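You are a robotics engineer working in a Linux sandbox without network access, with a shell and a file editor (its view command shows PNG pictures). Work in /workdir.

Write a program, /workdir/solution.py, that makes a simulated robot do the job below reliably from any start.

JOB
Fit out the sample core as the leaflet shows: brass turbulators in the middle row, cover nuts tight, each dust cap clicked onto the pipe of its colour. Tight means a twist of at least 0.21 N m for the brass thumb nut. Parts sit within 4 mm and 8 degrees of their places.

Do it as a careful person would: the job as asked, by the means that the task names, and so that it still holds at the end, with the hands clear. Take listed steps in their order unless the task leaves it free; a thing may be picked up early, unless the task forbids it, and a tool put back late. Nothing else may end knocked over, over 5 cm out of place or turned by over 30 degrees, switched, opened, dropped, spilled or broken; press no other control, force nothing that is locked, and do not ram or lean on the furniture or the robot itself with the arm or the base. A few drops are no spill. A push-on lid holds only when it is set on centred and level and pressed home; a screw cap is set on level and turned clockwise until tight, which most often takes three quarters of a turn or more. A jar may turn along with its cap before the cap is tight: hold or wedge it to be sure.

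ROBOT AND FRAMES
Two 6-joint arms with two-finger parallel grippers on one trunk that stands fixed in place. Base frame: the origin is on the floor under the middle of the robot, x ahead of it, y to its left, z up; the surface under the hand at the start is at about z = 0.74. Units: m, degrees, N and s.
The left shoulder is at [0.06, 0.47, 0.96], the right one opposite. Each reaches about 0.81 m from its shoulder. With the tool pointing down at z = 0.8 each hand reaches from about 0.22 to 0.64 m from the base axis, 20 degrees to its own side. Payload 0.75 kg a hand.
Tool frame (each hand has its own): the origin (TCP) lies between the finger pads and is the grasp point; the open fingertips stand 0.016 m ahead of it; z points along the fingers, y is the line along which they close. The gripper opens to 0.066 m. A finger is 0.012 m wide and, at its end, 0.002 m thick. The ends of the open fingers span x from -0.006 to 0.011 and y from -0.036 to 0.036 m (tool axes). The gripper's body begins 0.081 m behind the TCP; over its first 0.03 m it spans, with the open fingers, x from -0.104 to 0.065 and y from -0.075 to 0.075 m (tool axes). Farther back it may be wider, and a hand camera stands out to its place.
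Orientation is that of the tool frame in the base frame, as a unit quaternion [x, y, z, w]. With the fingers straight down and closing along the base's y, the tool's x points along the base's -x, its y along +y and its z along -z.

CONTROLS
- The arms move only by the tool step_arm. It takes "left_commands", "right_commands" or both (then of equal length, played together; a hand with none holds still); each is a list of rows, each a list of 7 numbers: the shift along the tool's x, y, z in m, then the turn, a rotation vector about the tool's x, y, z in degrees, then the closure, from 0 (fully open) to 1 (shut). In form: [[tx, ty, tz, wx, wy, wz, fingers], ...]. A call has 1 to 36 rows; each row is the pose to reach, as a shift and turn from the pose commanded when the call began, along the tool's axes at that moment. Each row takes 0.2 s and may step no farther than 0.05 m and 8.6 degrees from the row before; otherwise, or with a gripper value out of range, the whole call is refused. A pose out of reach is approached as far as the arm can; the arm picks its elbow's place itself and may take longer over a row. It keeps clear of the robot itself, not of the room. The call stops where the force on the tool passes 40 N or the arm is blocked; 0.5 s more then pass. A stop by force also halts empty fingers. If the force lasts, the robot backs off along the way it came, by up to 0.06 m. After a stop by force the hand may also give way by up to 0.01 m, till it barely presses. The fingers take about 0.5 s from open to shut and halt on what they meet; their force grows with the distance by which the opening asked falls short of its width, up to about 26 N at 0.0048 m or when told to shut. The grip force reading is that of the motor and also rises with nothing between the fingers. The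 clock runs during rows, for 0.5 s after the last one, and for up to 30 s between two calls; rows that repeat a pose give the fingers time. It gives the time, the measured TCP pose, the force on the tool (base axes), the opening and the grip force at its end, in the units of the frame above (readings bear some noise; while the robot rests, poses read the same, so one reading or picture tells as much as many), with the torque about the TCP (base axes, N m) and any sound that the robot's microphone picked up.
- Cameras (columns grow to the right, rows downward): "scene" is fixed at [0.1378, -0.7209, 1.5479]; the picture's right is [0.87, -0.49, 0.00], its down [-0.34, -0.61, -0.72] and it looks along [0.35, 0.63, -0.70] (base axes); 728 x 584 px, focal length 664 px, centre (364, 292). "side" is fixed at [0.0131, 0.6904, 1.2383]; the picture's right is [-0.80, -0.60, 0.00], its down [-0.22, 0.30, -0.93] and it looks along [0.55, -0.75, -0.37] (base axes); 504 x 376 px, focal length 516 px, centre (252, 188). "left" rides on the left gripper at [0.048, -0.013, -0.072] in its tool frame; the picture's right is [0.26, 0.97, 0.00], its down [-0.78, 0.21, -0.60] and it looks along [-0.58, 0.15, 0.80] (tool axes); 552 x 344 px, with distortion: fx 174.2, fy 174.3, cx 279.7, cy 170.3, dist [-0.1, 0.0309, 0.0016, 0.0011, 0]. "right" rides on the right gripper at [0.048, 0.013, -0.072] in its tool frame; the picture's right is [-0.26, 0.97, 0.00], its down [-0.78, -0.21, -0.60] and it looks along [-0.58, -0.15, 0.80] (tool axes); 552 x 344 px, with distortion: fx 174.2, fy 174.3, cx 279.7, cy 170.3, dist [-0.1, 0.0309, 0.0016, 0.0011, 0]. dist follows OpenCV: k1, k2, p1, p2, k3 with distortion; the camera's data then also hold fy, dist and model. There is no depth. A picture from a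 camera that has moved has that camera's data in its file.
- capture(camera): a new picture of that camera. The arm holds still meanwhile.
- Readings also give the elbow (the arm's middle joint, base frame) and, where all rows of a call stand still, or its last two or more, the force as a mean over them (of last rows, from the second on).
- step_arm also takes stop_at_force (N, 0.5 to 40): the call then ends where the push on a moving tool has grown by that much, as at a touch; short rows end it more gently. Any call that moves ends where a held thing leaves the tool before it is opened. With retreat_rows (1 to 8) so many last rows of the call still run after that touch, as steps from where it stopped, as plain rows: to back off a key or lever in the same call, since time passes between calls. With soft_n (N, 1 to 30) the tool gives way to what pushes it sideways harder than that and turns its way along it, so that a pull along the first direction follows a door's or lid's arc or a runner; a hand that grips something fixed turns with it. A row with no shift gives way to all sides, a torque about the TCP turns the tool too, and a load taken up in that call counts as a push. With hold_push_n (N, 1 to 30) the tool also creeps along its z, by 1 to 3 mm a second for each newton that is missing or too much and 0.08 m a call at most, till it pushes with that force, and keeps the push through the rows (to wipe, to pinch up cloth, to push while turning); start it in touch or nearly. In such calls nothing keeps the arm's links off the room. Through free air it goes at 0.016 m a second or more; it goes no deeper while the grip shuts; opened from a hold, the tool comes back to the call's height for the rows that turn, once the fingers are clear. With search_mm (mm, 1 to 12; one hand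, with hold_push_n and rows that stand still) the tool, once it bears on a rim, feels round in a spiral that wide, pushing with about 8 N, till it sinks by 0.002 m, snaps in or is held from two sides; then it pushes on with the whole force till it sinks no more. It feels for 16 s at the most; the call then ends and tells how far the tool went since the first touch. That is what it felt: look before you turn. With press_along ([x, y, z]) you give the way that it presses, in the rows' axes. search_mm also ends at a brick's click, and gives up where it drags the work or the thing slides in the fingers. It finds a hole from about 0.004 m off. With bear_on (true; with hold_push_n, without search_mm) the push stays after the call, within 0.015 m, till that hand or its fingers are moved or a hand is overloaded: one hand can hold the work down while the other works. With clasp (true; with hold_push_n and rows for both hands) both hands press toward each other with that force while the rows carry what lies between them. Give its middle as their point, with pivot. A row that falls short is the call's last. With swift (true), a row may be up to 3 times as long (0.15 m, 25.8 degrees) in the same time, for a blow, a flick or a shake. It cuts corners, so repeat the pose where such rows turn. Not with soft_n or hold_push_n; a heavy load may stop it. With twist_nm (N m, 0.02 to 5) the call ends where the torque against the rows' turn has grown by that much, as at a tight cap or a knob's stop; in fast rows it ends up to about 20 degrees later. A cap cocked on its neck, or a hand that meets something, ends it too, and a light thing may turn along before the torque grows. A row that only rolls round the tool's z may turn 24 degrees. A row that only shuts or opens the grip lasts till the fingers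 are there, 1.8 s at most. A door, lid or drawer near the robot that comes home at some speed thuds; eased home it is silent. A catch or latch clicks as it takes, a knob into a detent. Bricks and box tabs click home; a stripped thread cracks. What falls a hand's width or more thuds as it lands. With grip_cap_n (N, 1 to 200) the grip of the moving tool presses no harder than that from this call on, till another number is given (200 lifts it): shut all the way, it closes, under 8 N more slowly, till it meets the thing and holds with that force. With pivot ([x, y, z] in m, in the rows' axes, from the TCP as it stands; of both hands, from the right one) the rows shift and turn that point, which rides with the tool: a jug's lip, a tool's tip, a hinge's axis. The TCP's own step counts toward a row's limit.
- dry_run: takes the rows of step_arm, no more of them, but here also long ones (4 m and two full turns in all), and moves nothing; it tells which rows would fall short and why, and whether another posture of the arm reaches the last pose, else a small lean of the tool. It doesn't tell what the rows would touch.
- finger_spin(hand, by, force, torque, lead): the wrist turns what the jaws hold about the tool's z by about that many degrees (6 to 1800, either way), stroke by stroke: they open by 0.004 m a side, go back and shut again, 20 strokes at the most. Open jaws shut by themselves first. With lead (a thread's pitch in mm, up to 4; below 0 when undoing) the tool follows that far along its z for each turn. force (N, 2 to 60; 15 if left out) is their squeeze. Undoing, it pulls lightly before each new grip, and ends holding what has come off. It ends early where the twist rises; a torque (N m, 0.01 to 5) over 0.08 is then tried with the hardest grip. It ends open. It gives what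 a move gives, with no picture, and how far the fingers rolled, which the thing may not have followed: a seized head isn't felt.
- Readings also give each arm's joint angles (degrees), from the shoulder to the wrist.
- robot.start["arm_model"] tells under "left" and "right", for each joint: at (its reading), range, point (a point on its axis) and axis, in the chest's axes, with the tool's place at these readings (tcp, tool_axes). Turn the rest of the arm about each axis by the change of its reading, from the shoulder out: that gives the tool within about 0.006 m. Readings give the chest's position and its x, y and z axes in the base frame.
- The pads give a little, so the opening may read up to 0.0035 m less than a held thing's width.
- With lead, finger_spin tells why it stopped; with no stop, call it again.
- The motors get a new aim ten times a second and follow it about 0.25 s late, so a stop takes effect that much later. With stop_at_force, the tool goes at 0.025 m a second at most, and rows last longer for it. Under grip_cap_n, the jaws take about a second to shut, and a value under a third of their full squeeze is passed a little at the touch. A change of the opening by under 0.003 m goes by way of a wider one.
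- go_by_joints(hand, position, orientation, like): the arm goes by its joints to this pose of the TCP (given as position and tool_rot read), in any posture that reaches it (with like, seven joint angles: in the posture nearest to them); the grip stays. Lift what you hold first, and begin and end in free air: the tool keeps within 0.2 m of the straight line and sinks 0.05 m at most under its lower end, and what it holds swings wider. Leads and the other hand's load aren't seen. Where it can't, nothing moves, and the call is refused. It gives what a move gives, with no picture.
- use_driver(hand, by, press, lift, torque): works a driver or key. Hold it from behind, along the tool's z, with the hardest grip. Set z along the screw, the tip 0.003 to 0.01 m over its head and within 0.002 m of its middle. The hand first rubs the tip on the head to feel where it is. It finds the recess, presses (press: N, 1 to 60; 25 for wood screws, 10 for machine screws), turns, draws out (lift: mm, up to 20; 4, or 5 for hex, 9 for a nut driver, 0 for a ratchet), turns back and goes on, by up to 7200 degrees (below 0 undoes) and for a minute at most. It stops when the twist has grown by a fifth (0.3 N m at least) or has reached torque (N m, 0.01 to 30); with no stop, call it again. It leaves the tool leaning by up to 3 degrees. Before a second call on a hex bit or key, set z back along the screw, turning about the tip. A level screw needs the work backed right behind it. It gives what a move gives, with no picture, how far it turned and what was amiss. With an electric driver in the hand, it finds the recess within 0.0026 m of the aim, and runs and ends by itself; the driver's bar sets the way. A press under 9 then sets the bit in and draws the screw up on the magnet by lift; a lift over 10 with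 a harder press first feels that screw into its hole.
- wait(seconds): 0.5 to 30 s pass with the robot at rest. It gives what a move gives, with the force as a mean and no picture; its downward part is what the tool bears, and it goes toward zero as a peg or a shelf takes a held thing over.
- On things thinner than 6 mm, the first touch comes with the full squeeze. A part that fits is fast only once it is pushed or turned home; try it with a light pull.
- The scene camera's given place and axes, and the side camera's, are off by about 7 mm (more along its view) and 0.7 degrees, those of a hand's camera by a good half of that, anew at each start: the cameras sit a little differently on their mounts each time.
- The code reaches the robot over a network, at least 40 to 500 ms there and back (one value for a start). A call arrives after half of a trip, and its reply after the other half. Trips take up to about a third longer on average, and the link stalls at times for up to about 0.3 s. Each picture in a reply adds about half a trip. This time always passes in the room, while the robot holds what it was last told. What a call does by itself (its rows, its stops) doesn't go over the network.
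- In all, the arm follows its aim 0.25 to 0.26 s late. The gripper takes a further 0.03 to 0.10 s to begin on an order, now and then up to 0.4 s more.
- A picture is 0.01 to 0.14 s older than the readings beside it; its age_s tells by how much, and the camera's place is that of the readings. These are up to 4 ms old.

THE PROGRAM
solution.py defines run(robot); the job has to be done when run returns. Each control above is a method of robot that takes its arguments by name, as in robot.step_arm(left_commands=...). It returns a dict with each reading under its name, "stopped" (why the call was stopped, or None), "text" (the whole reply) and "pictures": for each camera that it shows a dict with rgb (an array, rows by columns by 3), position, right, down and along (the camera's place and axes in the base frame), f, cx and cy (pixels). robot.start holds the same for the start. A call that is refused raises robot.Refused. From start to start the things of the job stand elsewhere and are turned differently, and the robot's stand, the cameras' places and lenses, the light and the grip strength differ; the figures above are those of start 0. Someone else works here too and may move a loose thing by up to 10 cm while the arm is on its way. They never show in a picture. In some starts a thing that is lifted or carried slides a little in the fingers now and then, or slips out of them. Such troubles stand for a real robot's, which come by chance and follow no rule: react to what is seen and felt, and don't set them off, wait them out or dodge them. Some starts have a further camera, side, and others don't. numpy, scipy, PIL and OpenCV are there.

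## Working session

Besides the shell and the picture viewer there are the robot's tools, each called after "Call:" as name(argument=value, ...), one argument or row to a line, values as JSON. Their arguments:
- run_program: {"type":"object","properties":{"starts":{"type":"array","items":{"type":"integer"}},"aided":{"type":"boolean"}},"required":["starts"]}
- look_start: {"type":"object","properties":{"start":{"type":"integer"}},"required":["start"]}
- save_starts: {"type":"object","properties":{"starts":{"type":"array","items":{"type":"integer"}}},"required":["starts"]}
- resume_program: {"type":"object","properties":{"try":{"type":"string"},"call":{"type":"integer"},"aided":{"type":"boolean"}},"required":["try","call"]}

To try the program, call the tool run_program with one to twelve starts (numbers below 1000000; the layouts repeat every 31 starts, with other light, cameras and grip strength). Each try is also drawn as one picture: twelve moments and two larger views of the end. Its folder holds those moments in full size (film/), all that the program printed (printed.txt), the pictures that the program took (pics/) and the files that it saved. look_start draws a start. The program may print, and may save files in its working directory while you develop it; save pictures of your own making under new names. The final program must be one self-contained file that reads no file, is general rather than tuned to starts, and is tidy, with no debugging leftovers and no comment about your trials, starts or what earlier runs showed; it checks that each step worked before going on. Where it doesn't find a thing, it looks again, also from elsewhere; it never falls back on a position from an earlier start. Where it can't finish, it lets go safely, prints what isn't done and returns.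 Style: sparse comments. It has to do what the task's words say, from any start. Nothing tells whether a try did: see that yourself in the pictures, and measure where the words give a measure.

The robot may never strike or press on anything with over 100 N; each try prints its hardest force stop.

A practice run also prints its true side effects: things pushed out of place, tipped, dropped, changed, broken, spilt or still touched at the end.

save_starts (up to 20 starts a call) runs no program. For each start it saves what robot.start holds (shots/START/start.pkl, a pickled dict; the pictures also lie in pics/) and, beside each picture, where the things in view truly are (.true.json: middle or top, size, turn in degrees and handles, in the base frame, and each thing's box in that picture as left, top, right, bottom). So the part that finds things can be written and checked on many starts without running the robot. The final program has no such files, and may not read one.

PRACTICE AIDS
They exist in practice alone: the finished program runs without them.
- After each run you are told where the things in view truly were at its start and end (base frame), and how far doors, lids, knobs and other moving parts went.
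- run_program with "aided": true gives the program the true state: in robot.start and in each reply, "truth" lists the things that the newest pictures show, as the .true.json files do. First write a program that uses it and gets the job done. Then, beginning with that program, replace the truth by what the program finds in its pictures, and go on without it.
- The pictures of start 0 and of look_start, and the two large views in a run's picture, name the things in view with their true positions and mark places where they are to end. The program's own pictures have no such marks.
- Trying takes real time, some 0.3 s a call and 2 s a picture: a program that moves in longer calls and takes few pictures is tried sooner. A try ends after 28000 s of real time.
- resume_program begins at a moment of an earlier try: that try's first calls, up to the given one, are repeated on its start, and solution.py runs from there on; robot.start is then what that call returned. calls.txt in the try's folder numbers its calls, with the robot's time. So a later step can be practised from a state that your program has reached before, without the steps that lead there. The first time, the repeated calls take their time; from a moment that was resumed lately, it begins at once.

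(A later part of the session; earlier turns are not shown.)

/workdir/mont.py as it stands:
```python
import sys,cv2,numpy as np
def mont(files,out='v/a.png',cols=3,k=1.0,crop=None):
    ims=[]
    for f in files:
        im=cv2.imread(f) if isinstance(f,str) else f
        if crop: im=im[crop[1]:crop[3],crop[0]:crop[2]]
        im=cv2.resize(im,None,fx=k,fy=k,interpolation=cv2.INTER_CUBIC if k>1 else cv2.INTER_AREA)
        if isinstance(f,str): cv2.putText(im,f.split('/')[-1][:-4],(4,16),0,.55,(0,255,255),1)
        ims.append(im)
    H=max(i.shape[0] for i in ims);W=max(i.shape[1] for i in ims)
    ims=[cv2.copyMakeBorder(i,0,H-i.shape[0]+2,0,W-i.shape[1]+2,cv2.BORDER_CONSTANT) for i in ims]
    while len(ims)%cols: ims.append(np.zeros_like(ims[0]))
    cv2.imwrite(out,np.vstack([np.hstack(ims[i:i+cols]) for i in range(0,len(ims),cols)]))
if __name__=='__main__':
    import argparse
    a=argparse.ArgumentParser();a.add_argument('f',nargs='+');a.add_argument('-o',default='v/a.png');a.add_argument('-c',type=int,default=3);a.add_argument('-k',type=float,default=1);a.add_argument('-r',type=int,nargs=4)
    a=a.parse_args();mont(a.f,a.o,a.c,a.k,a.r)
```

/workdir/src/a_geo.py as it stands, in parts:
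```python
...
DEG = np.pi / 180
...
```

Call:
run_program(
  starts=[0],
)

```text
start 0: the program ran to its end; ended at 322 s after 223 calls; force stops 1, the hardest at 40 N; side effects: none; picture: runs/016_start0/film.png
truly, at the start (base frame, m): steel turbulator middle [0.429, 0.25, 0.786], turned -86.0 degrees; steel turbulator middle [0.447, 0.172, 0.786], turned -77.0 degrees; steel turbulator middle [0.473, 0.261, 0.786], turned -68.0 degrees; steel turbulator middle [0.483, 0.222, 0.786], turned -86.0 degrees; steel turbulator middle [0.527, 0.232, 0.786], turned -77.0 degrees; steel turbulator middle [0.537, 0.194, 0.786], turned -68.0 degrees; steel turbulator middle [0.563, 0.282, 0.786], turned -86.0 degrees; steel turbulator middle [0.572, 0.243, 0.786], turned -77.0 degrees; brass turbulator middle [0.438, 0.211, 0.786], turned -68.0 degrees; brass turbulator middle [0.492, 0.183, 0.786], turned -86.0 degrees; brass turbulator middle [0.518, 0.271, 0.786], turned -77.0 degrees; header gasket middle [0.502, -0.328, 0.757], turned -75.0 degrees; header cover middle [0.675, -0.349, 0.765], turned -96.0 degrees; brass thumb nut middle [0.377, -0.04, 0.747], turned -120.0 degrees; brass thumb nut middle [0.282, -0.318, 0.747], turned -72.0 degrees; red dust cap middle [0.322, -0.043, 0.748], turned -20.0 degrees
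truly, at the end (base frame, m): steel turbulator middle [0.429, 0.25, 0.786], turned -86.0 degrees; steel turbulator middle [0.447, 0.172, 0.786], turned -77.0 degrees; steel turbulator middle [0.473, 0.261, 0.786], turned -68.0 degrees; steel turbulator middle [0.483, 0.222, 0.786], turned -86.0 degrees; steel turbulator middle [0.527, 0.232, 0.786], turned -77.0 degrees; steel turbulator middle [0.537, 0.194, 0.786], turned -68.0 degrees; steel turbulator middle [0.563, 0.282, 0.786], turned -86.0 degrees; steel turbulator middle [0.572, 0.243, 0.786], turned -77.0 degrees; brass turbulator middle [0.438, 0.211, 0.786], turned -68.0 degrees; brass turbulator middle [0.492, 0.183, 0.786], turned -86.0 degrees; brass turbulator middle [0.518, 0.271, 0.786], turned -77.0 degrees; header gasket middle [0.502, -0.328, 0.757], turned -75.0 degrees; header cover middle [0.675, -0.349, 0.765], turned -96.0 degrees; brass thumb nut middle [0.377, -0.04, 0.747], turned -120.0 degrees; brass thumb nut middle [0.282, -0.318, 0.747], turned -72.0 degrees; red dust cap middle [0.322, -0.043, 0.748], turned -20.0 degrees
```

```bash
cd /workdir; grep -h ' R ' runs/016_start0/log.txt | cut -d' ' -f3- | sort -s -k1,2 | cut -c1-200; tail -1 runs/016_start0/log.txt | cut -c1-100
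```

```text
0 0  59  52 -0.8 -0.4 -1.1|-2.7 -0.9 -4.4|-0.8  1.3  1.0| 0.8 -0.2 -0.6| 2.1 -0.1  5.3|-0.7  0.5 -0.0|-1.9  0.4 -4.3| 0.6  0.6 -0.7 [-0.18  0.76  0.  ]
0 0  43  31 -0.8 -0.3  6.8|-0.9  0.3 -0.7| 0.3 -0.8  0.4| 0.6 -0.1  0.1|-1.4 -0.4 -0.0| 0.2 -0.2  5.0|-2.1  0.5 -8.1| 0.5  1.0 -0.2 [0.29 0.2  0.14]
0 0  56  41 -0.4 -0.8  5.4| 0.3  0.2  0.6|-0.1 -0.4  0.2|-0.5 -0.4  0.3|-1.3 -0.4 -1.9|-1.5  0.6 -1.0|-1.0  0.2 -3.0|-0.9  0.5 -0.3 [0.4  0.23 0.2 ]
0 0  56  42  0.4  0.3  5.3|-0.9 -0.3  0.7|-0.3 -0.4 -1.3|-0.5 -1.0 -0.2|-1.4  0.4 -2.3|-0.9  0.4  0.2| 0.2  0.4 -1.9|-1.1  0.7  0.1 [ 0.48  0.17 -0.  ]
0 1  58  34  0.1 -0.7  1.4| 0.0 -0.2 -0.2|-0.5  0.8 -0.9| 0.1 -0.3 -0.8| 0.5  0.6  1.1|-0.8  0.6  0.5|-2.2  1.0 -4.8|-0.8  0.9  0.2 [-0.18  0.7  -0.14]
0 1  49  30 -0.2 -0.4  6.6|-1.8 -0.8 -1.1|-0.7  0.6 -1.2|-0.4  0.2 -2.6|-0.2 -0.4  0.5|-0.4 -0.6 -0.0| 0.6 -0.4  1.6| 0.5  0.3 -0.8 [0.35 0.1  0.22]
0 1  49  30 -1.5  0.0  6.4|-0.6 -0.1 -1.1| 1.0 -0.3  0.8| 1.0 -0.7  1.0|-1.4  0.4 -1.5|-1.8  0.6 -3.0|-0.3  0.7 -1.6|-0.6  0.6  0.5 [ 0.02  0.11 -0.17]
0 1  58  29 -0.2 -1.0  7.0|-0.8 -0.3 -1.1|-0.1  0.9 -0.0| 0.0  0.8  0.5|-0.7  0.3 -1.0|-2.7  0.2 -4.6|-0.1  0.4  0.2|-0.2  0.5 -0.3 [ 0.41  0.32 -0.08]
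1 0  59  52  0.0 -0.9  0.6|-0.8  1.4 -0.2| 0.1 -0.2  0.2|-0.4 -0.4 -0.5| 0.4  0.1 -0.1|-2.7  0.3 -2.4|-1.2  0.5 -1.6|-0.3  0.5 -1.4 [0.09 0.81 0.06]
1 0  41  32  0.4 -0.6  7.0|-1.5  0.3 -0.9| 1.3 -0.6  1.1|-1.6  0.1 -0.2|-0.4 -0.3 -1.9|-1.7 -0.6 -2.3| 0.9  0.7  4.0|-0.1  0.9 -4.4 [ 0.33 -0.08  0.16]
1 0  57  41 -0.5 -0.9  4.6|-1.4 -0.1  0.6| 0.7  0.1  0.9|-1.0 -0.1 -0.2| 0.1 -0.2 -0.6|-2.2 -0.1 -2.8|-0.2 -0.3 -0.6|-0.1 -0.3 -1.9 [0.68 0.26 0.22]
1 0  57  41 -0.8 -0.6  3.0|-0.2  0.1  0.9| 1.2 -0.1  1.3|-1.8 -0.3 -0.8|-1.7 -0.7 -3.0| 0.4  0.2  3.6|-1.4  0.2 -4.6|-0.2  0.3 -0.6 [ 0.66  0.35 -0.06]
1 1  59  33  0.3 -0.6  1.1| 0.6 -0.4  0.5|-2.1  0.4 -1.6|-0.3  0.7 -1.5| 0.9  0.2  1.4|-0.3  0.3  1.4|-2.7  0.3 -5.8| 0.4  0.3  0.7 [-0.18  0.95 -0.03]
1 1  49  30 -0.9 -2.6  6.4|-0.8  0.7 -0.6|-0.8  0.6 -0.5| 0.8 -0.1  1.9|-0.9 -0.3 -1.3|-1.2  0.3 -4.2| 0.7  0.8  2.3|-0.6  0.6 -3.0 [ 0.57  0.23 -0.04]
1 1  50  29 -1.0 -0.2  7.1|-1.1 -0.3 -1.8| 1.2  0.0  1.6|-1.7  0.3 -0.6|-0.7  0.1 -2.7|-0.5  0.2 -2.0| 0.3  0.3 -0.4| 0.3  0.4 -0.1 [0.22 0.36 0.1 ]
1 1  58  30 -1.0 -0.2  7.1| 0.3 -0.9 -1.4|-0.2  0.4  1.1|-0.6 -0.9 -0.5| 0.8  0.2 -0.6|-0.3  0.3 -0.8|-2.9  0.3 -3.0| 0.1  0.2  0.6 [ 0.4   0.03 -0.13]
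2 0  58  52  1.8  0.3 -0.2|-1.4 -0.1  1.1|-3.2  1.4 -1.0|-0.4  0.1  2.1| 0.5 -0.6  0.4|-0.4 -0.5 -3.1|-0.7 -0.2 -3.1|-0.6 -0.0 -1.5 [-0.28  0.79  0.03]
2 0  42  32 -1.9 -2.5  7.2| 0.6  0.5 -1.0| 1.1  0.0  0.6|-1.8 -0.2 -1.5|-0.0  0.3  5.0| 0.1  0.5  0.3|-0.5  0.5 -6.0|-1.0  0.7 -3.6 [0.29 0.2  0.14]
2 0  56  41 -0.8 -1.9  6.6|-0.4  0.4 -1.0|-1.1  0.4 -2.9|-2.2 -0.5 -2.1| 1.2  0.3  5.0| 1.3  0.3  0.3|-2.8  0.1 -4.8| 0.5  0.3 -0.4 [0.44 0.05 0.12]
2 0  56  42  0.6  0.1  6.6|-2.2 -0.9 -1.0|-2.0 -0.9 -4.6|-0.1  0.5  0.1| 0.5  0.0  0.4|-0.7  0.0 -0.9|-0.3 -0.3 -0.0|-0.5 -0.0  0.1 [0.56 0.16 0.24]
2 1  58  35 -1.5 -2.1  5.1|-0.5  0.8  0.3| 1.2 -0.5 -0.6|-0.1  0.5  0.7| 0.4  0.4  0.4|-1.0  0.5 -0.3|-3.4  0.9 -5.1|-0.0  0.8 -0.6 [0.23 0.17 0.07]
2 1  49  30 -1.3  0.0  6.5| 0.3 -1.0 -0.2|-0.7 -0.1 -0.0| 0.2  0.3 -0.7| 0.5  0.1  1.3|-0.4 -0.1 -1.9|-1.8 -0.1 -1.9|-0.1 -0.1 -2.2 [0.71 0.2  0.02]
2 1  49  29 -1.7  0.8  5.8| 0.3 -0.7 -0.2| 0.5 -0.3  1.0|-0.7  0.5 -0.8|-0.7  0.0 -2.8|-0.3 -0.1  1.3|-1.3 -0.2 -2.6|-0.1 -0.3 -0.5 [ 0.23  0.2  -0.03]
2 1  57  30 -0.2 -2.5  6.1|-0.5  1.0 -0.4|-0.1  0.0  0.8|-0.3  0.1 -0.3|-0.7  0.2 -2.5|-1.7 -0.1 -3.1|-0.0 -0.1  1.5|-0.4  1.3  0.7 [ 0.4  -0.09  0.03]
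[223] R 2 1  57  30 -0.2 -2.5  6.1|-0.5  1.0 -0.4|-0.1  0.0  0.8|-0.3  0.1 -0.3|-0.7  0.2 -2.5|-1.7 
```

```bash
cd /workdir; grep -n '>>' runs/016_start0/log.txt | cut -c1-300 | head -3; cat > a1.py <<'EOF'
from dev import *
L=pickle.load(open('runs/016_start0/log.pkl','rb'))
M=[m for m in L['moves'] if m['side']=='left'][1:]
for tr in(0,1,6,7,12,13,15,21):
    S=M[tr*9+1:tr*9+9]
    for j in(1,2,4,3,5): print(tr,j,' '.join('%5.2f'%((m['aim']-m['q'])[j]/DEG) for m in S),'  | daim',' '.join('%5.2f'%((b['aim']-a['aim'])[j]/DEG) for a,b in zip(S,S[1:])))
EOF
python a1.py
```

```text
54:[53]    >> step_arm stopped in row 3 (left hand): the force on the tool passed its limit at 40 N (the readings are from after the stop); the commanded pose is now the measured one ['stops so far: 1, the hardest at 40 N', 'stopped in row 3 (left hand): the force on the tool passed its limit at 40 
56:[54]    >> step_arm None ['stops so far: 1, the hardest at 40 N']
58:[55]    >> step_arm None ['stops so far: 1, the hardest at 40 N']
0 1 -0.36 -0.24 -0.44 -0.22 -0.57 -0.44 -0.50 -0.27   | daim  0.99  0.09  0.25  0.48  0.56  0.36  0.70
0 2 -0.64 -0.20 -0.03 -0.33 -0.51 -0.84  0.03 -0.26   | daim  0.33  1.83  0.12 -0.38 -1.09  2.22  3.42
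0 4 -0.32 -0.25 -0.19 -0.12 -0.23  0.23 -0.33 -0.27   | daim -1.30 -1.91 -0.37 -0.10  0.53 -2.59 -4.13
0 3 -0.20 -0.30 -0.25 -0.25 -0.22 -0.23 -0.27 -0.25   | daim -0.21 -0.20 -0.01 -0.04  0.01 -0.06 -0.14
0 5  0.21  0.40  0.28  0.29  0.21  0.19  0.22  0.15   | daim  0.47  0.44  0.01  0.10 -0.03  0.10  0.22
1 1 -0.42 -0.42 -0.37 -0.34 -0.41 -0.57 -0.67 -0.47   | daim  1.88  0.94  0.82  0.29  0.26 -0.07  0.79
1 2 -0.80 -0.83 -0.97 -0.96 -0.79 -0.15  0.31  0.18   | daim -1.60 -0.53 -0.77 -0.06  0.49  3.49  2.74
1 4 -0.32 -0.15 -0.06  0.01 -0.25 -0.30 -0.57 -0.50   | daim -0.26 -0.41 -0.04 -0.23 -0.76 -3.41 -3.53
1 3  0.19  0.19  0.18  0.18  0.27  0.14  0.22  0.16   | daim -0.22 -0.03 -0.08 -0.06 -0.02 -0.10 -0.11
1 5 -0.12 -0.35 -0.33 -0.19 -0.25 -0.15 -0.24 -0.25   | daim  0.49  0.07  0.17  0.13  0.03  0.18  0.17
6 1 -1.35 -1.38 -1.66 -1.36 -1.59 -2.19 -1.79 -1.40   | daim  1.14  0.62  0.79  0.62 -0.43  0.49  0.71
6 2 -0.03  0.05  0.65  0.04  0.36  0.77  1.21  0.47   | daim -1.58  0.08 -0.85 -0.85  1.80  0.97  4.04
6 4 -0.53 -0.34 -0.94 -0.61 -0.47 -0.66 -0.84 -0.43   | daim  0.44 -0.70  0.05  0.22 -1.37 -1.46 -4.75
6 3  0.43  0.39  0.38  0.43  0.51  0.41  0.48  0.52   | daim -0.43 -0.17 -0.26 -0.09 -0.04 -0.02  0.12
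6 5 -0.32 -0.32 -0.30 -0.44 -0.43 -0.28 -0.40 -0.63   | daim  0.55  0.22  0.33  0.11  0.05  0.03 -0.14
7 1 -1.14 -1.31 -1.18 -1.45 -1.75 -1.83 -1.90 -1.44   | daim  2.41  1.00  1.63 -0.14  0.02  0.03  1.23
7 2 -0.39 -0.05 -0.37  0.05  1.04  1.45  0.97  0.83   | daim -4.06 -0.61 -2.61  0.70  1.29  3.26  0.68
7 4 -0.36 -0.27 -0.35 -0.22 -1.01 -0.97 -0.69 -0.83   | daim  1.64 -0.39  0.98 -0.55 -1.30 -3.29 -1.91
7 3  0.78  0.68  0.69  0.59  0.48  0.41  0.62  0.59   | daim -0.53 -0.19 -0.24 -0.06 -0.03 -0.06  0.12
7 5 -0.88 -0.76 -0.78 -0.66 -0.57 -0.43 -0.70 -0.71   | daim  0.68  0.25  0.31  0.07  0.03  0.08 -0.15
12 1 -1.09 -1.17 -1.21 -1.47 -1.35 -1.54 -1.39 -1.37   | daim  0.99  0.86  0.51  0.12 -0.11  0.34  1.08
12 2 -0.34 -0.27 -0.22  0.24  0.23  0.73  0.96  0.92   | daim -0.94 -0.56 -0.22  0.10  1.53  2.47  2.46
12 4 -0.46 -0.59 -0.62 -0.94 -0.68 -0.83 -1.00 -0.81   | daim -0.08 -0.32 -0.31 -0.23 -1.42 -2.79 -3.52
12 3  0.28  0.26  0.40  0.33  0.24  0.23  0.65  0.56   | daim -0.32 -0.12 -0.12 -0.06  0.09  0.31  0.41
12 5 -0.23 -0.28 -0.35 -0.29 -0.15 -0.31 -0.77 -0.72   | daim  0.53  0.20  0.20  0.11 -0.12 -0.46 -0.56
13 1 -1.12 -1.24 -1.24 -1.22 -1.29 -1.49 -1.29 -1.13   | daim  1.67  0.80  1.00  0.12  0.26  0.20  1.11
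13 2 -0.13 -0.13 -0.24 -0.35 -0.06  0.74  0.42  0.49   | daim -2.03 -0.43 -1.26  0.20  0.60  3.07  1.93
13 4 -0.68 -0.32 -0.37 -0.01 -0.36 -0.67 -0.36 -0.55   | daim  0.31 -0.38  0.25 -0.33 -0.86 -3.26 -3.04
13 3  0.55  0.57  0.72  0.58  0.49  0.47  0.89  0.90   | daim -0.39 -0.14 -0.13 -0.03  0.05  0.30  0.30
13 5 -0.58 -0.53 -0.68 -0.52 -0.35 -0.42 -0.97 -0.94   | daim  0.64  0.24  0.21  0.06 -0.08 -0.42 -0.39
15 1 -1.42 -1.52 -1.41 -1.14 -1.32 -1.52 -1.32 -1.45   | daim  0.80  0.88  0.97  0.63 -0.06  0.66  1.63
15 2  0.14  0.54  0.30 -0.41  0.09  0.94  0.80  0.96   | daim -0.85 -0.32 -1.26 -1.02  1.38  2.23  1.05
15 4 -0.60 -0.87 -1.04 -0.63 -0.67 -1.04 -0.97 -0.97   | daim  0.05 -0.55  0.29  0.40 -1.32 -2.89 -2.69
15 3  0.11 -0.02 -0.10  0.12  0.10  0.09  0.25  0.00   | daim -0.38 -0.27 -0.18 -0.14 -0.01 -0.08 -0.07
15 5  0.06  0.01  0.16 -0.08 -0.04 -0.02 -0.16  0.10   | daim  0.51  0.36  0.25  0.19  0.00  0.08  0.06
21 1 -1.12 -1.10 -1.25 -1.29 -1.32 -1.36 -1.42 -1.35   | daim  0.99  0.74  0.59  0.30  0.20  0.72  1.59
21 2 -0.49 -0.48 -0.12 -0.07  0.08  0.78  0.92  0.79   | daim -1.29 -0.02 -0.35 -0.27  0.79  2.51  0.88
21 4 -0.34 -0.07 -0.52 -0.57 -0.51 -0.51 -0.71 -0.52   | daim  0.22 -0.75 -0.25 -0.02 -0.97 -3.17 -2.42
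21 3  0.78  0.69  0.38  0.97  0.88  1.08  1.13  1.07   | daim -0.55 -0.08  0.02  0.03  0.29  0.95  0.91
21 5 -0.57 -0.63 -0.30 -0.87 -0.89 -1.11 -1.12 -1.13   | daim  0.79  0.16 -0.01 -0.04 -0.36 -1.14 -1.06
```

```bash
cd /workdir && ls && wc -l src/*.py harness.py dev.py && cat src/a_geo.py src/b_view.py
```

```text
a1.py
arm0.py
body.py
bundle.py
cam.py
corefits.pkl
cores.pkl
dev.py
harness.py
head.py
kin.py
kinfit.pkl
m1.py
m2.py
m3.py
mk.sh
mont.py
pics
runs
shots
solution.py
src
start0
t1.py
t10.py
t11.py
t12.py
t13.py
t2.py
t3.py
t4.py
t5.py
t6.py
t7.py
t8.py
t9.py
v
x1.py
x2.py
x3.py
x4.py
x5.py
x6.py
x7.py
x8.py
   96 src/a_geo.py
  255 src/b_view.py
   49 src/c_parts.py
  238 src/d_arm.py
   86 src/e_bench.py
   47 harness.py
   60 dev.py
  831 total
"""Fits out the sample core: turbulators, gasket, cover, thumb nuts and dust caps.

The joints are soft and the readings are off, so every grasp and every seating is steered by
the hand's camera: edge models of the parts are fitted to its pictures.
"""
import cv2
import numpy as np
from scipy.spatial.transform import Rotation

MM = 1e-3
DEG = np.pi / 180
X, Y, Z = np.eye(3)


class Trouble(Exception):
    """A step did not work out."""


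# ---------------------------------------------------------------- frames

def rot(w):
    return cv2.Rodrigues(np.asarray(w, float))[0]


def rotvec(R):
    return Rotation.from_matrix(R).as_rotvec()


def squared_up(M):
    u, _, v = np.linalg.svd(np.asarray(M, float))
    return u @ v


def frame(p=(0, 0, 0), R=np.eye(3)):
    T = np.eye(4)
    T[:3, :3], T[:3, 3] = R, p
    return T


def flat(p, yaw=0.0):
    return frame(p, rot(Z * yaw))


def inv(T):
    return frame(-T[:3, :3].T @ T[:3, 3], T[:3, :3].T)


def put(T, P):
    return np.asarray(P, float) @ T[:3, :3].T + T[:3, 3]


def twist(x):
    return frame(x[:3], rot(x[3:]))


def untwist(T):
    return np.r_[T[:3, 3], rotvec(T[:3, :3])]


def shifted(T, d):
    return frame(T[:3, 3] + d, T[:3, :3])


def yaw_of(T):
    return np.arctan2(T[1, 0], T[0, 0])


def tilt_of(T):
    return np.arccos(np.clip(T[2, 2], -1, 1))


def wrap(a, period=2 * np.pi):
    return (a + period / 2) % period - period / 2


def unit(v):
    return v / np.maximum(np.linalg.norm(v, axis=-1, keepdims=True), 1e-12)


def norm(v):
    return float(np.linalg.norm(v))


def heading(a):
    return np.array([np.cos(a), np.sin(a), 0.0])


def leaning(azimuth, lean):
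    """Tool axes: fingers down, leaning toward the azimuth, closing level, camera underneath."""
    return rot(Z * azimuth) @ rot(-Y * lean) @ np.diag([-1.0, 1, -1])


def sigmas(shift, turn):
    return np.r_[np.ones(3) * shift, np.ones(3) * turn]


# ---------------------------------------------------------------- pictures and edge fitting

LIGHT, WARM, GREEN, RED, BLUE, YELLOW = range(6)
HUES = np.array([[0.3, 0.4, 0.3], [1.0, -0.6, -0.4], [-1.0, 1.0, 0.0], [1.0, -1.0, 0.0],
                 [-0.5, -0.5, 1.0], [0.7, 0.3, -1.0]], np.float32)


def logs(light):
    return np.log(light + 0.006) / 2.2


class View:
    """One picture, with its lens and its camera's place: as read, and as best known."""

    def __init__(self, pic):
        self.rgb = np.ascontiguousarray(pic["rgb"])
        self.read = frame(pic["position"], squared_up(np.transpose([pic["right"], pic["down"], pic["along"]])))
        self.pose = self.read
        self.f = np.array([pic["f"], pic.get("fy", pic["f"])], float)
        self.c = np.array([pic["cx"], pic["cy"]], float) - 0.5
        self.dist = np.array(pic.get("dist", np.zeros(5)), float)
        self.size = np.array(self.rgb.shape[1::-1])
        self.hidden = np.zeros(self.rgb.shape[:2], np.uint8)
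        self.light = (self.rgb.astype(np.float32) / 255) ** 2.2
        self.maps = {}

    def project(self, P):
        z = np.maximum(P[..., 2], 1e-3)
        x, y = np.clip(P[..., 0] / z, -3, 3), np.clip(P[..., 1] / z, -3, 3)
        k1, k2, p1, p2, k3 = self.dist
        r = x * x + y * y
        g = 1 + r * (k1 + r * (k2 + r * k3))
        bent = np.stack([x * g + 2 * p1 * x * y + p2 * (r + 2 * x * x),
                         y * g + p1 * (r + 2 * y * y) + 2 * p2 * x * y], -1)
        return bent * self.f + self.c

    def rays(self, uv):
        K = np.array([[self.f[0], 0, self.c[0]], [0, self.f[1], self.c[1]], [0, 0, 1]])
        uv = np.asarray(uv, float)
        n = cv2.undistortPointsIter(uv.reshape(-1, 1, 2), K, self.dist, None, None, (3, 40, 1e-8))
        return np.concatenate([n.reshape(uv.shape), np.ones(uv.shape[:-1] + (1,))], -1)

    def sees(self, uv, margin=3):
        inside = np.all((uv > margin) & (uv < self.size - 1 - margin), -1)
        i = np.clip(np.rint(uv).astype(int), 0, self.size - 1)
        return inside & (self.hidden[i[..., 1], i[..., 0]] == 0)

    def hide(self, P, margin=1):
        """Marks as hidden what lies behind the hull of these points (camera frame)."""
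        uv = np.clip(self.project(P[P[:, 2] > 2 * MM]), -2000, 2000)
        if len(uv) > 2:
            hull = cv2.convexHull(np.rint(uv * 8).astype(np.int32))
            cv2.fillConvexPoly(self.hidden, hull, 1, shift=3)
            cv2.polylines(self.hidden, [hull], True, 1, 2 * margin + 1, shift=3)

    def hues(self, blur):
        if blur not in self.maps:
            self.maps[blur] = logs(cv2.GaussianBlur(self.light, (0, 0), blur)) @ HUES.T
        return self.maps[blur]

    def sample(self, uv):
        m = uv.reshape(len(uv), -1, 2).astype(np.float32)
        got = cv2.remap(self.light, m, None, cv2.INTER_LINEAR, borderMode=cv2.BORDER_REPLICATE)
        return got.reshape(uv.shape[:-1] + (3,))

    def plan_view(self, T, half, step):
        """The plane z = 0 of T (in the camera's frame) seen square on; rows run along its x."""
        xs, ys = (np.arange(-h, h + step / 2, step) for h in half)
        grid = np.stack(np.broadcast_arrays(xs[:, None], ys[None, :], 0.0), -1)
        uv = self.project(put(T, grid))
        return self.sample(uv), self.sees(uv, 1), grid


class Edges:
    """Points on a model's outlines, each with its tangent, its outward side and the hue that falls there."""

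    def __init__(self):
        self.parts = []

    def add(self, P, tangent, out, hue, fall, tag=0):
        n = len(P)
        if n:
            self.parts.append(np.column_stack([P, np.broadcast_to(tangent, (n, 3)), np.broadcast_to(out, (n, 3)),
                                               np.full(n, hue), np.full(n, fall), np.full(n, tag)]))

    def line(self, a, b, out, hue, fall, step=5 * MM, tag=0):
        a, b = np.asarray(a, float), np.asarray(b, float)
        n = max(2, int(norm(b - a) / step))
        self.add(a + (np.arange(n)[:, None] + 0.5) / n * (b - a), unit(b - a), out, hue, fall, tag)

    def circle(self, centre, radius, hue, fall, n=20, facing=None, tag=0):
        a = (np.arange(n) + 0.5) * 2 * np.pi / n
        out = np.column_stack([np.cos(a), np.sin(a), np.zeros(n)])
        if facing is not None:
            out = out[out @ unit(facing * (X + Y)) > 0.15]
        self.add(np.asarray(centre) + radius * out, np.cross(Z, out), out, hue, fall, tag)

    def flanks(self, eye, foot, height, radius, hue, fall, step=2 * MM, tag=0):
        """The two sides of an upright cylinder as seen from the eye."""
        to_eye = (eye - foot) * (X + Y)
        if norm(to_eye) > 1.5 * radius:
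            for sign in (-1, 1):
                out = rot(Z * sign * np.arccos(radius / norm(to_eye))) @ unit(to_eye)
                self.line(foot + radius * out, foot + radius * out + height * Z, out, hue, fall, step, tag)

    def drum(self, eye, foot, height, radius, hue, fall, n=36, tag=0):
        """The whole outline of an upright cylinder seen from above."""
        foot = np.asarray(foot, float)
        if norm((eye - foot)[:2]) < radius:
            return self.circle(foot + height * Z, radius, hue, fall, n, tag=tag)
        self.circle(foot + height * Z, radius, hue, fall, n, foot - eye, tag)
        self.circle(foot, radius, hue, fall, n, eye - foot, tag)
        self.flanks(eye, foot, height, radius, hue, fall, tag=tag)

    def slab(self, eye, half, low, high, hue, fall, step=5 * MM, window=False, tag=0):
        """The outline of a flat box, or of a window in one, seen from above."""
        for out, along, d, w in ((X, Y, *half), (-X, Y, *half), (Y, X, *half[::-1]), (-Y, X, *half[::-1])):
            near = (eye @ out > d) != window
            mid = d * out + (low if near else high) * Z
            ends = (w - 2 * MM) * along
            self.line(mid - ends, mid + ends, -out if window else out, hue, fall, step, tag)

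    def done(self):
        e = np.vstack(self.parts)
        self.P, self.tangent, self.out = e[:, :3], e[:, 3:6], e[:, 6:9]
        self.hue, self.fall, self.tag = e[:, 9].astype(int), e[:, 10], e[:, 11].astype(int)
        return self


class Fit:
    """A model's pose in the camera's frame, and how much of its outline was found."""

    def __init__(self, T, found, shown, tag, rms, cov):
        self.T, self.found, self.shown, self.tag, self.rms, self.cov = T, found, shown, tag, rms, cov
        self.count = int(found.sum())
        self.share = self.count / max(int(shown.sum()), 1)


def edges_of(model, T):
    return model(inv(T)[:3, 3]).done()


def find_edges(view, T, e, reach):
    """Looks across each model edge for the nearest fitting step in its hue."""
    P = put(T, e.P)
    uv = view.project(P)
    along = unit(view.project(P + 1e-4 * e.tangent @ T[:3, :3].T) - uv)
    across = np.column_stack([-along[:, 1], along[:, 0]])
    across *= np.sign(np.sum(across * (view.project(P + 1e-4 * e.out @ T[:3, :3].T) - uv), 1))[:, None]
    shown = view.sees(uv) & view.sees(uv + 1.5 * across) & view.sees(uv - 1.5 * across) & (P[:, 2] > 0.01)
    s = np.arange(-np.ceil(reach) - 4, np.ceil(reach) + 4.1, 0.5)
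    line = uv[:, None] + s[:, None] * across[:, None]
    light = sum(view.sample(line + k * along[:, None]) for k in (-0.8, 0, 0.8)) / 3
    hue = np.einsum("nsc,nc->ns", logs(light), HUES[e.hue])
    drop = np.zeros_like(hue)
    drop[:, 3:-3] = (hue[:, :-6] + hue[:, 1:-5] + hue[:, 2:-4] - hue[:, 4:-2] - hue[:, 5:-1] - hue[:, 6:]) / 3
    drop /= e.fall[:, None]
    peak = (drop >= np.roll(drop, 1, 1)) & (drop > np.roll(drop, -1, 1)) & (drop > 0.2) & (np.abs(s) < reach + 1)
    merit = np.minimum(drop, 1.0) * np.exp(-0.5 * (s / (0.8 * reach)) ** 2) * peak
    k, rows = merit.argmax(1), np.arange(len(P))
    offset = s[k]
    for _ in range(2):  # the edge lies where the light is halfway between that of its two sides
        mid = np.rint((offset - s[0]) / 0.5).astype(int)
        near = light[rows[:, None], np.clip(mid[:, None] + np.arange(-5, 6), 0, len(s) - 1)]
        a, b = near[:, :2].mean(1), near[:, -2:].mean(1)
        w = HUES[e.hue] / ((a + b) / 2 + 0.006)
        span = np.sum((a - b) * w, 1)
        part = np.einsum("nsc,nc->ns", near[:, 2:-2] - b[:, None], w) / np.where(abs(span) > 1e-3, span, 1)[:, None]
        offset = np.clip(s[0] + 0.5 * (mid + np.clip(part, 0, 1).sum(1) - 3.5), s[k] - 1.5, s[k] + 1.5)
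    found = shown & (merit[rows, k] > 0) & view.sees(uv + offset[:, None] * across)
    return uv + offset[:, None] * across, across, np.minimum(drop[rows, k], 1.0) * found, shown


def refine(view, model, T, sigma, reaches=(5, 3, 2, 1.5), prior=None):
    """Gauss-Newton fit of a model's pose to the edges in a picture; sigma is how well the prior is known."""
    prior = T if prior is None else prior
    sigma = np.maximum(sigma, 1e-7)
    for reach in reaches:
        e = edges_of(model, T)
        target, across, strength, shown = find_edges(view, T, e, reach)
        for scale in (0.5 * reach, 0.3 * reach, 0.25 * reach):
            uv = view.project(put(T, e.P))
            miss = np.sum((target - uv) * across, 1)
            J = np.column_stack([np.sum((view.project(put(T @ twist(d), e.P)) - uv) * across, 1) / 1e-6
                                 for d in np.eye(6) * 1e-6])
            w = strength / (1 + (miss / scale) ** 2) ** 2 / (0.5 + 0.5 * scale) ** 2
            H = J.T @ (J * w[:, None]) + np.diag(sigma ** -2.0)
            T = T @ twist(np.linalg.solve(H, J.T @ (w * miss) + untwist(inv(T) @ prior) / sigma ** 2))
    miss = np.sum((target - view.project(put(T, e.P))) * across, 1)
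    found = (strength > 0.25) & (np.abs(miss) < 0.9)
    rms = float(np.sqrt(np.mean(miss[found] ** 2))) if found.any() else 9.0
    return Fit(T, found, shown, e.tag, rms, np.linalg.inv(H))


def search(view, model, T, draw, gap=2.5 * MM, count=700, rounds=5, seed=0):
    """Coarse search: poses drawn about T are bred toward the best contrast across the model's edges."""
    rng = np.random.default_rng(seed)
    e = edges_of(model, T)
    uv = view.project(put(T, e.P))
    pick = np.flatnonzero(np.all((uv > -40) & (uv < view.size + 40), 1))
    if len(pick) < 8:
        return T
    pick = rng.permutation(pick)[:140]
    P = np.stack([e.P[pick] - gap * e.out[pick], e.P[pick] + gap * e.out[pick]]).reshape(-1, 3)
    hues = view.hues(1.0)
    z = rng.normal(size=(3 * count, draw.shape[1]))
    z[0] = 0
    for k in range(rounds):
        x = z @ draw.T
        R = T[:3, :3] @ Rotation.from_rotvec(x[:, 3:]).as_matrix()
        Q = P.astype(np.float32) @ R.transpose(0, 2, 1).astype(np.float32) + put(T, x[:, :3])[:, None]
        uv = view.project(Q).reshape(len(z), 2, -1, 2)
        i = np.clip(np.rint(uv).astype(int), 0, view.size - 1)
        value = hues[i[..., 1], i[..., 0], e.hue[pick]]
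        seen = view.sees(uv, 1).all(1)
        gain = np.where(seen, np.clip((value[:, 0] - value[:, 1]) / e.fall[pick], -0.5, 1), 0.25)
        score = gain.sum(1) - 0.5 * np.sum(z * z, 1)
        best = z[np.argsort(-score)[:max(3, 24 >> k)]]
        z = best[rng.integers(len(best), size=count)] + rng.normal(size=(count, z.shape[1])) * 0.3 * 0.62 ** k
        z[:len(best)] = best
    return T @ twist(draw @ best[0])


def spread(T, sigma, swing):
    """Columns that span where a thing may appear: its own doubt, and the camera's swinging about the hand."""
    R, p = T[:3, :3], T[:3, 3] - 0.09 * Z
    return np.column_stack([np.diag(sigma)] + [swing * np.r_[R.T @ np.cross(a, p), R.T @ a] for a in np.eye(3)])


def scan(view, model, centre, half, yaws, gap=4 * MM, step=2.5 * MM, keep=4):
    """Slides a flat model over a level patch of the room and gives its likeliest places."""
    pad = int(0.14 / step)
    light, seen, grid = view.plan_view(inv(view.pose) @ frame(centre), np.add(half, pad * step), step)
    hues = logs(cv2.GaussianBlur(light, (0, 0), 0.8)) @ HUES.T
    hues[~seen] = np.nan
    hues = np.ascontiguousarray(hues.transpose(2, 0, 1))
    rows, cols = np.subtract(seen.shape, 2 * pad)
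    best, turn = np.full((rows, cols), -1e9), np.zeros((rows, cols))
    for yaw in yaws:
        e = edges_of(model, flat(-Z, yaw))
        pick = np.flatnonzero(np.abs(e.P[:, 2]) < 5 * MM)
        score = np.zeros((rows, cols), np.float32)
        for n in pick[::1 + len(pick) // 110]:
            (a, b), (c, d) = (pad + np.rint(put(flat(0, yaw), e.P[n] + g * e.out[n])[:2] / step).astype(int)
                              for g in (-gap, gap))
            gain = (hues[e.hue[n], a:a + rows, b:b + cols] - hues[e.hue[n], c:c + rows, d:d + cols]) / e.fall[n]
            score += np.nan_to_num(np.clip(gain, -0.5, 1), nan=0.1)
        turn[score > best] = yaw
        best = np.maximum(best, score)
    places = []
    for _ in range(keep):
        i, j = np.unravel_index(best.argmax(), best.shape)
        places.append(flat(centre + grid[i + pad, j + pad], turn[i, j]))
        best[max(i - 5, 0):i + 6, max(j - 5, 0):j + 6] = -1e9
    return places
```

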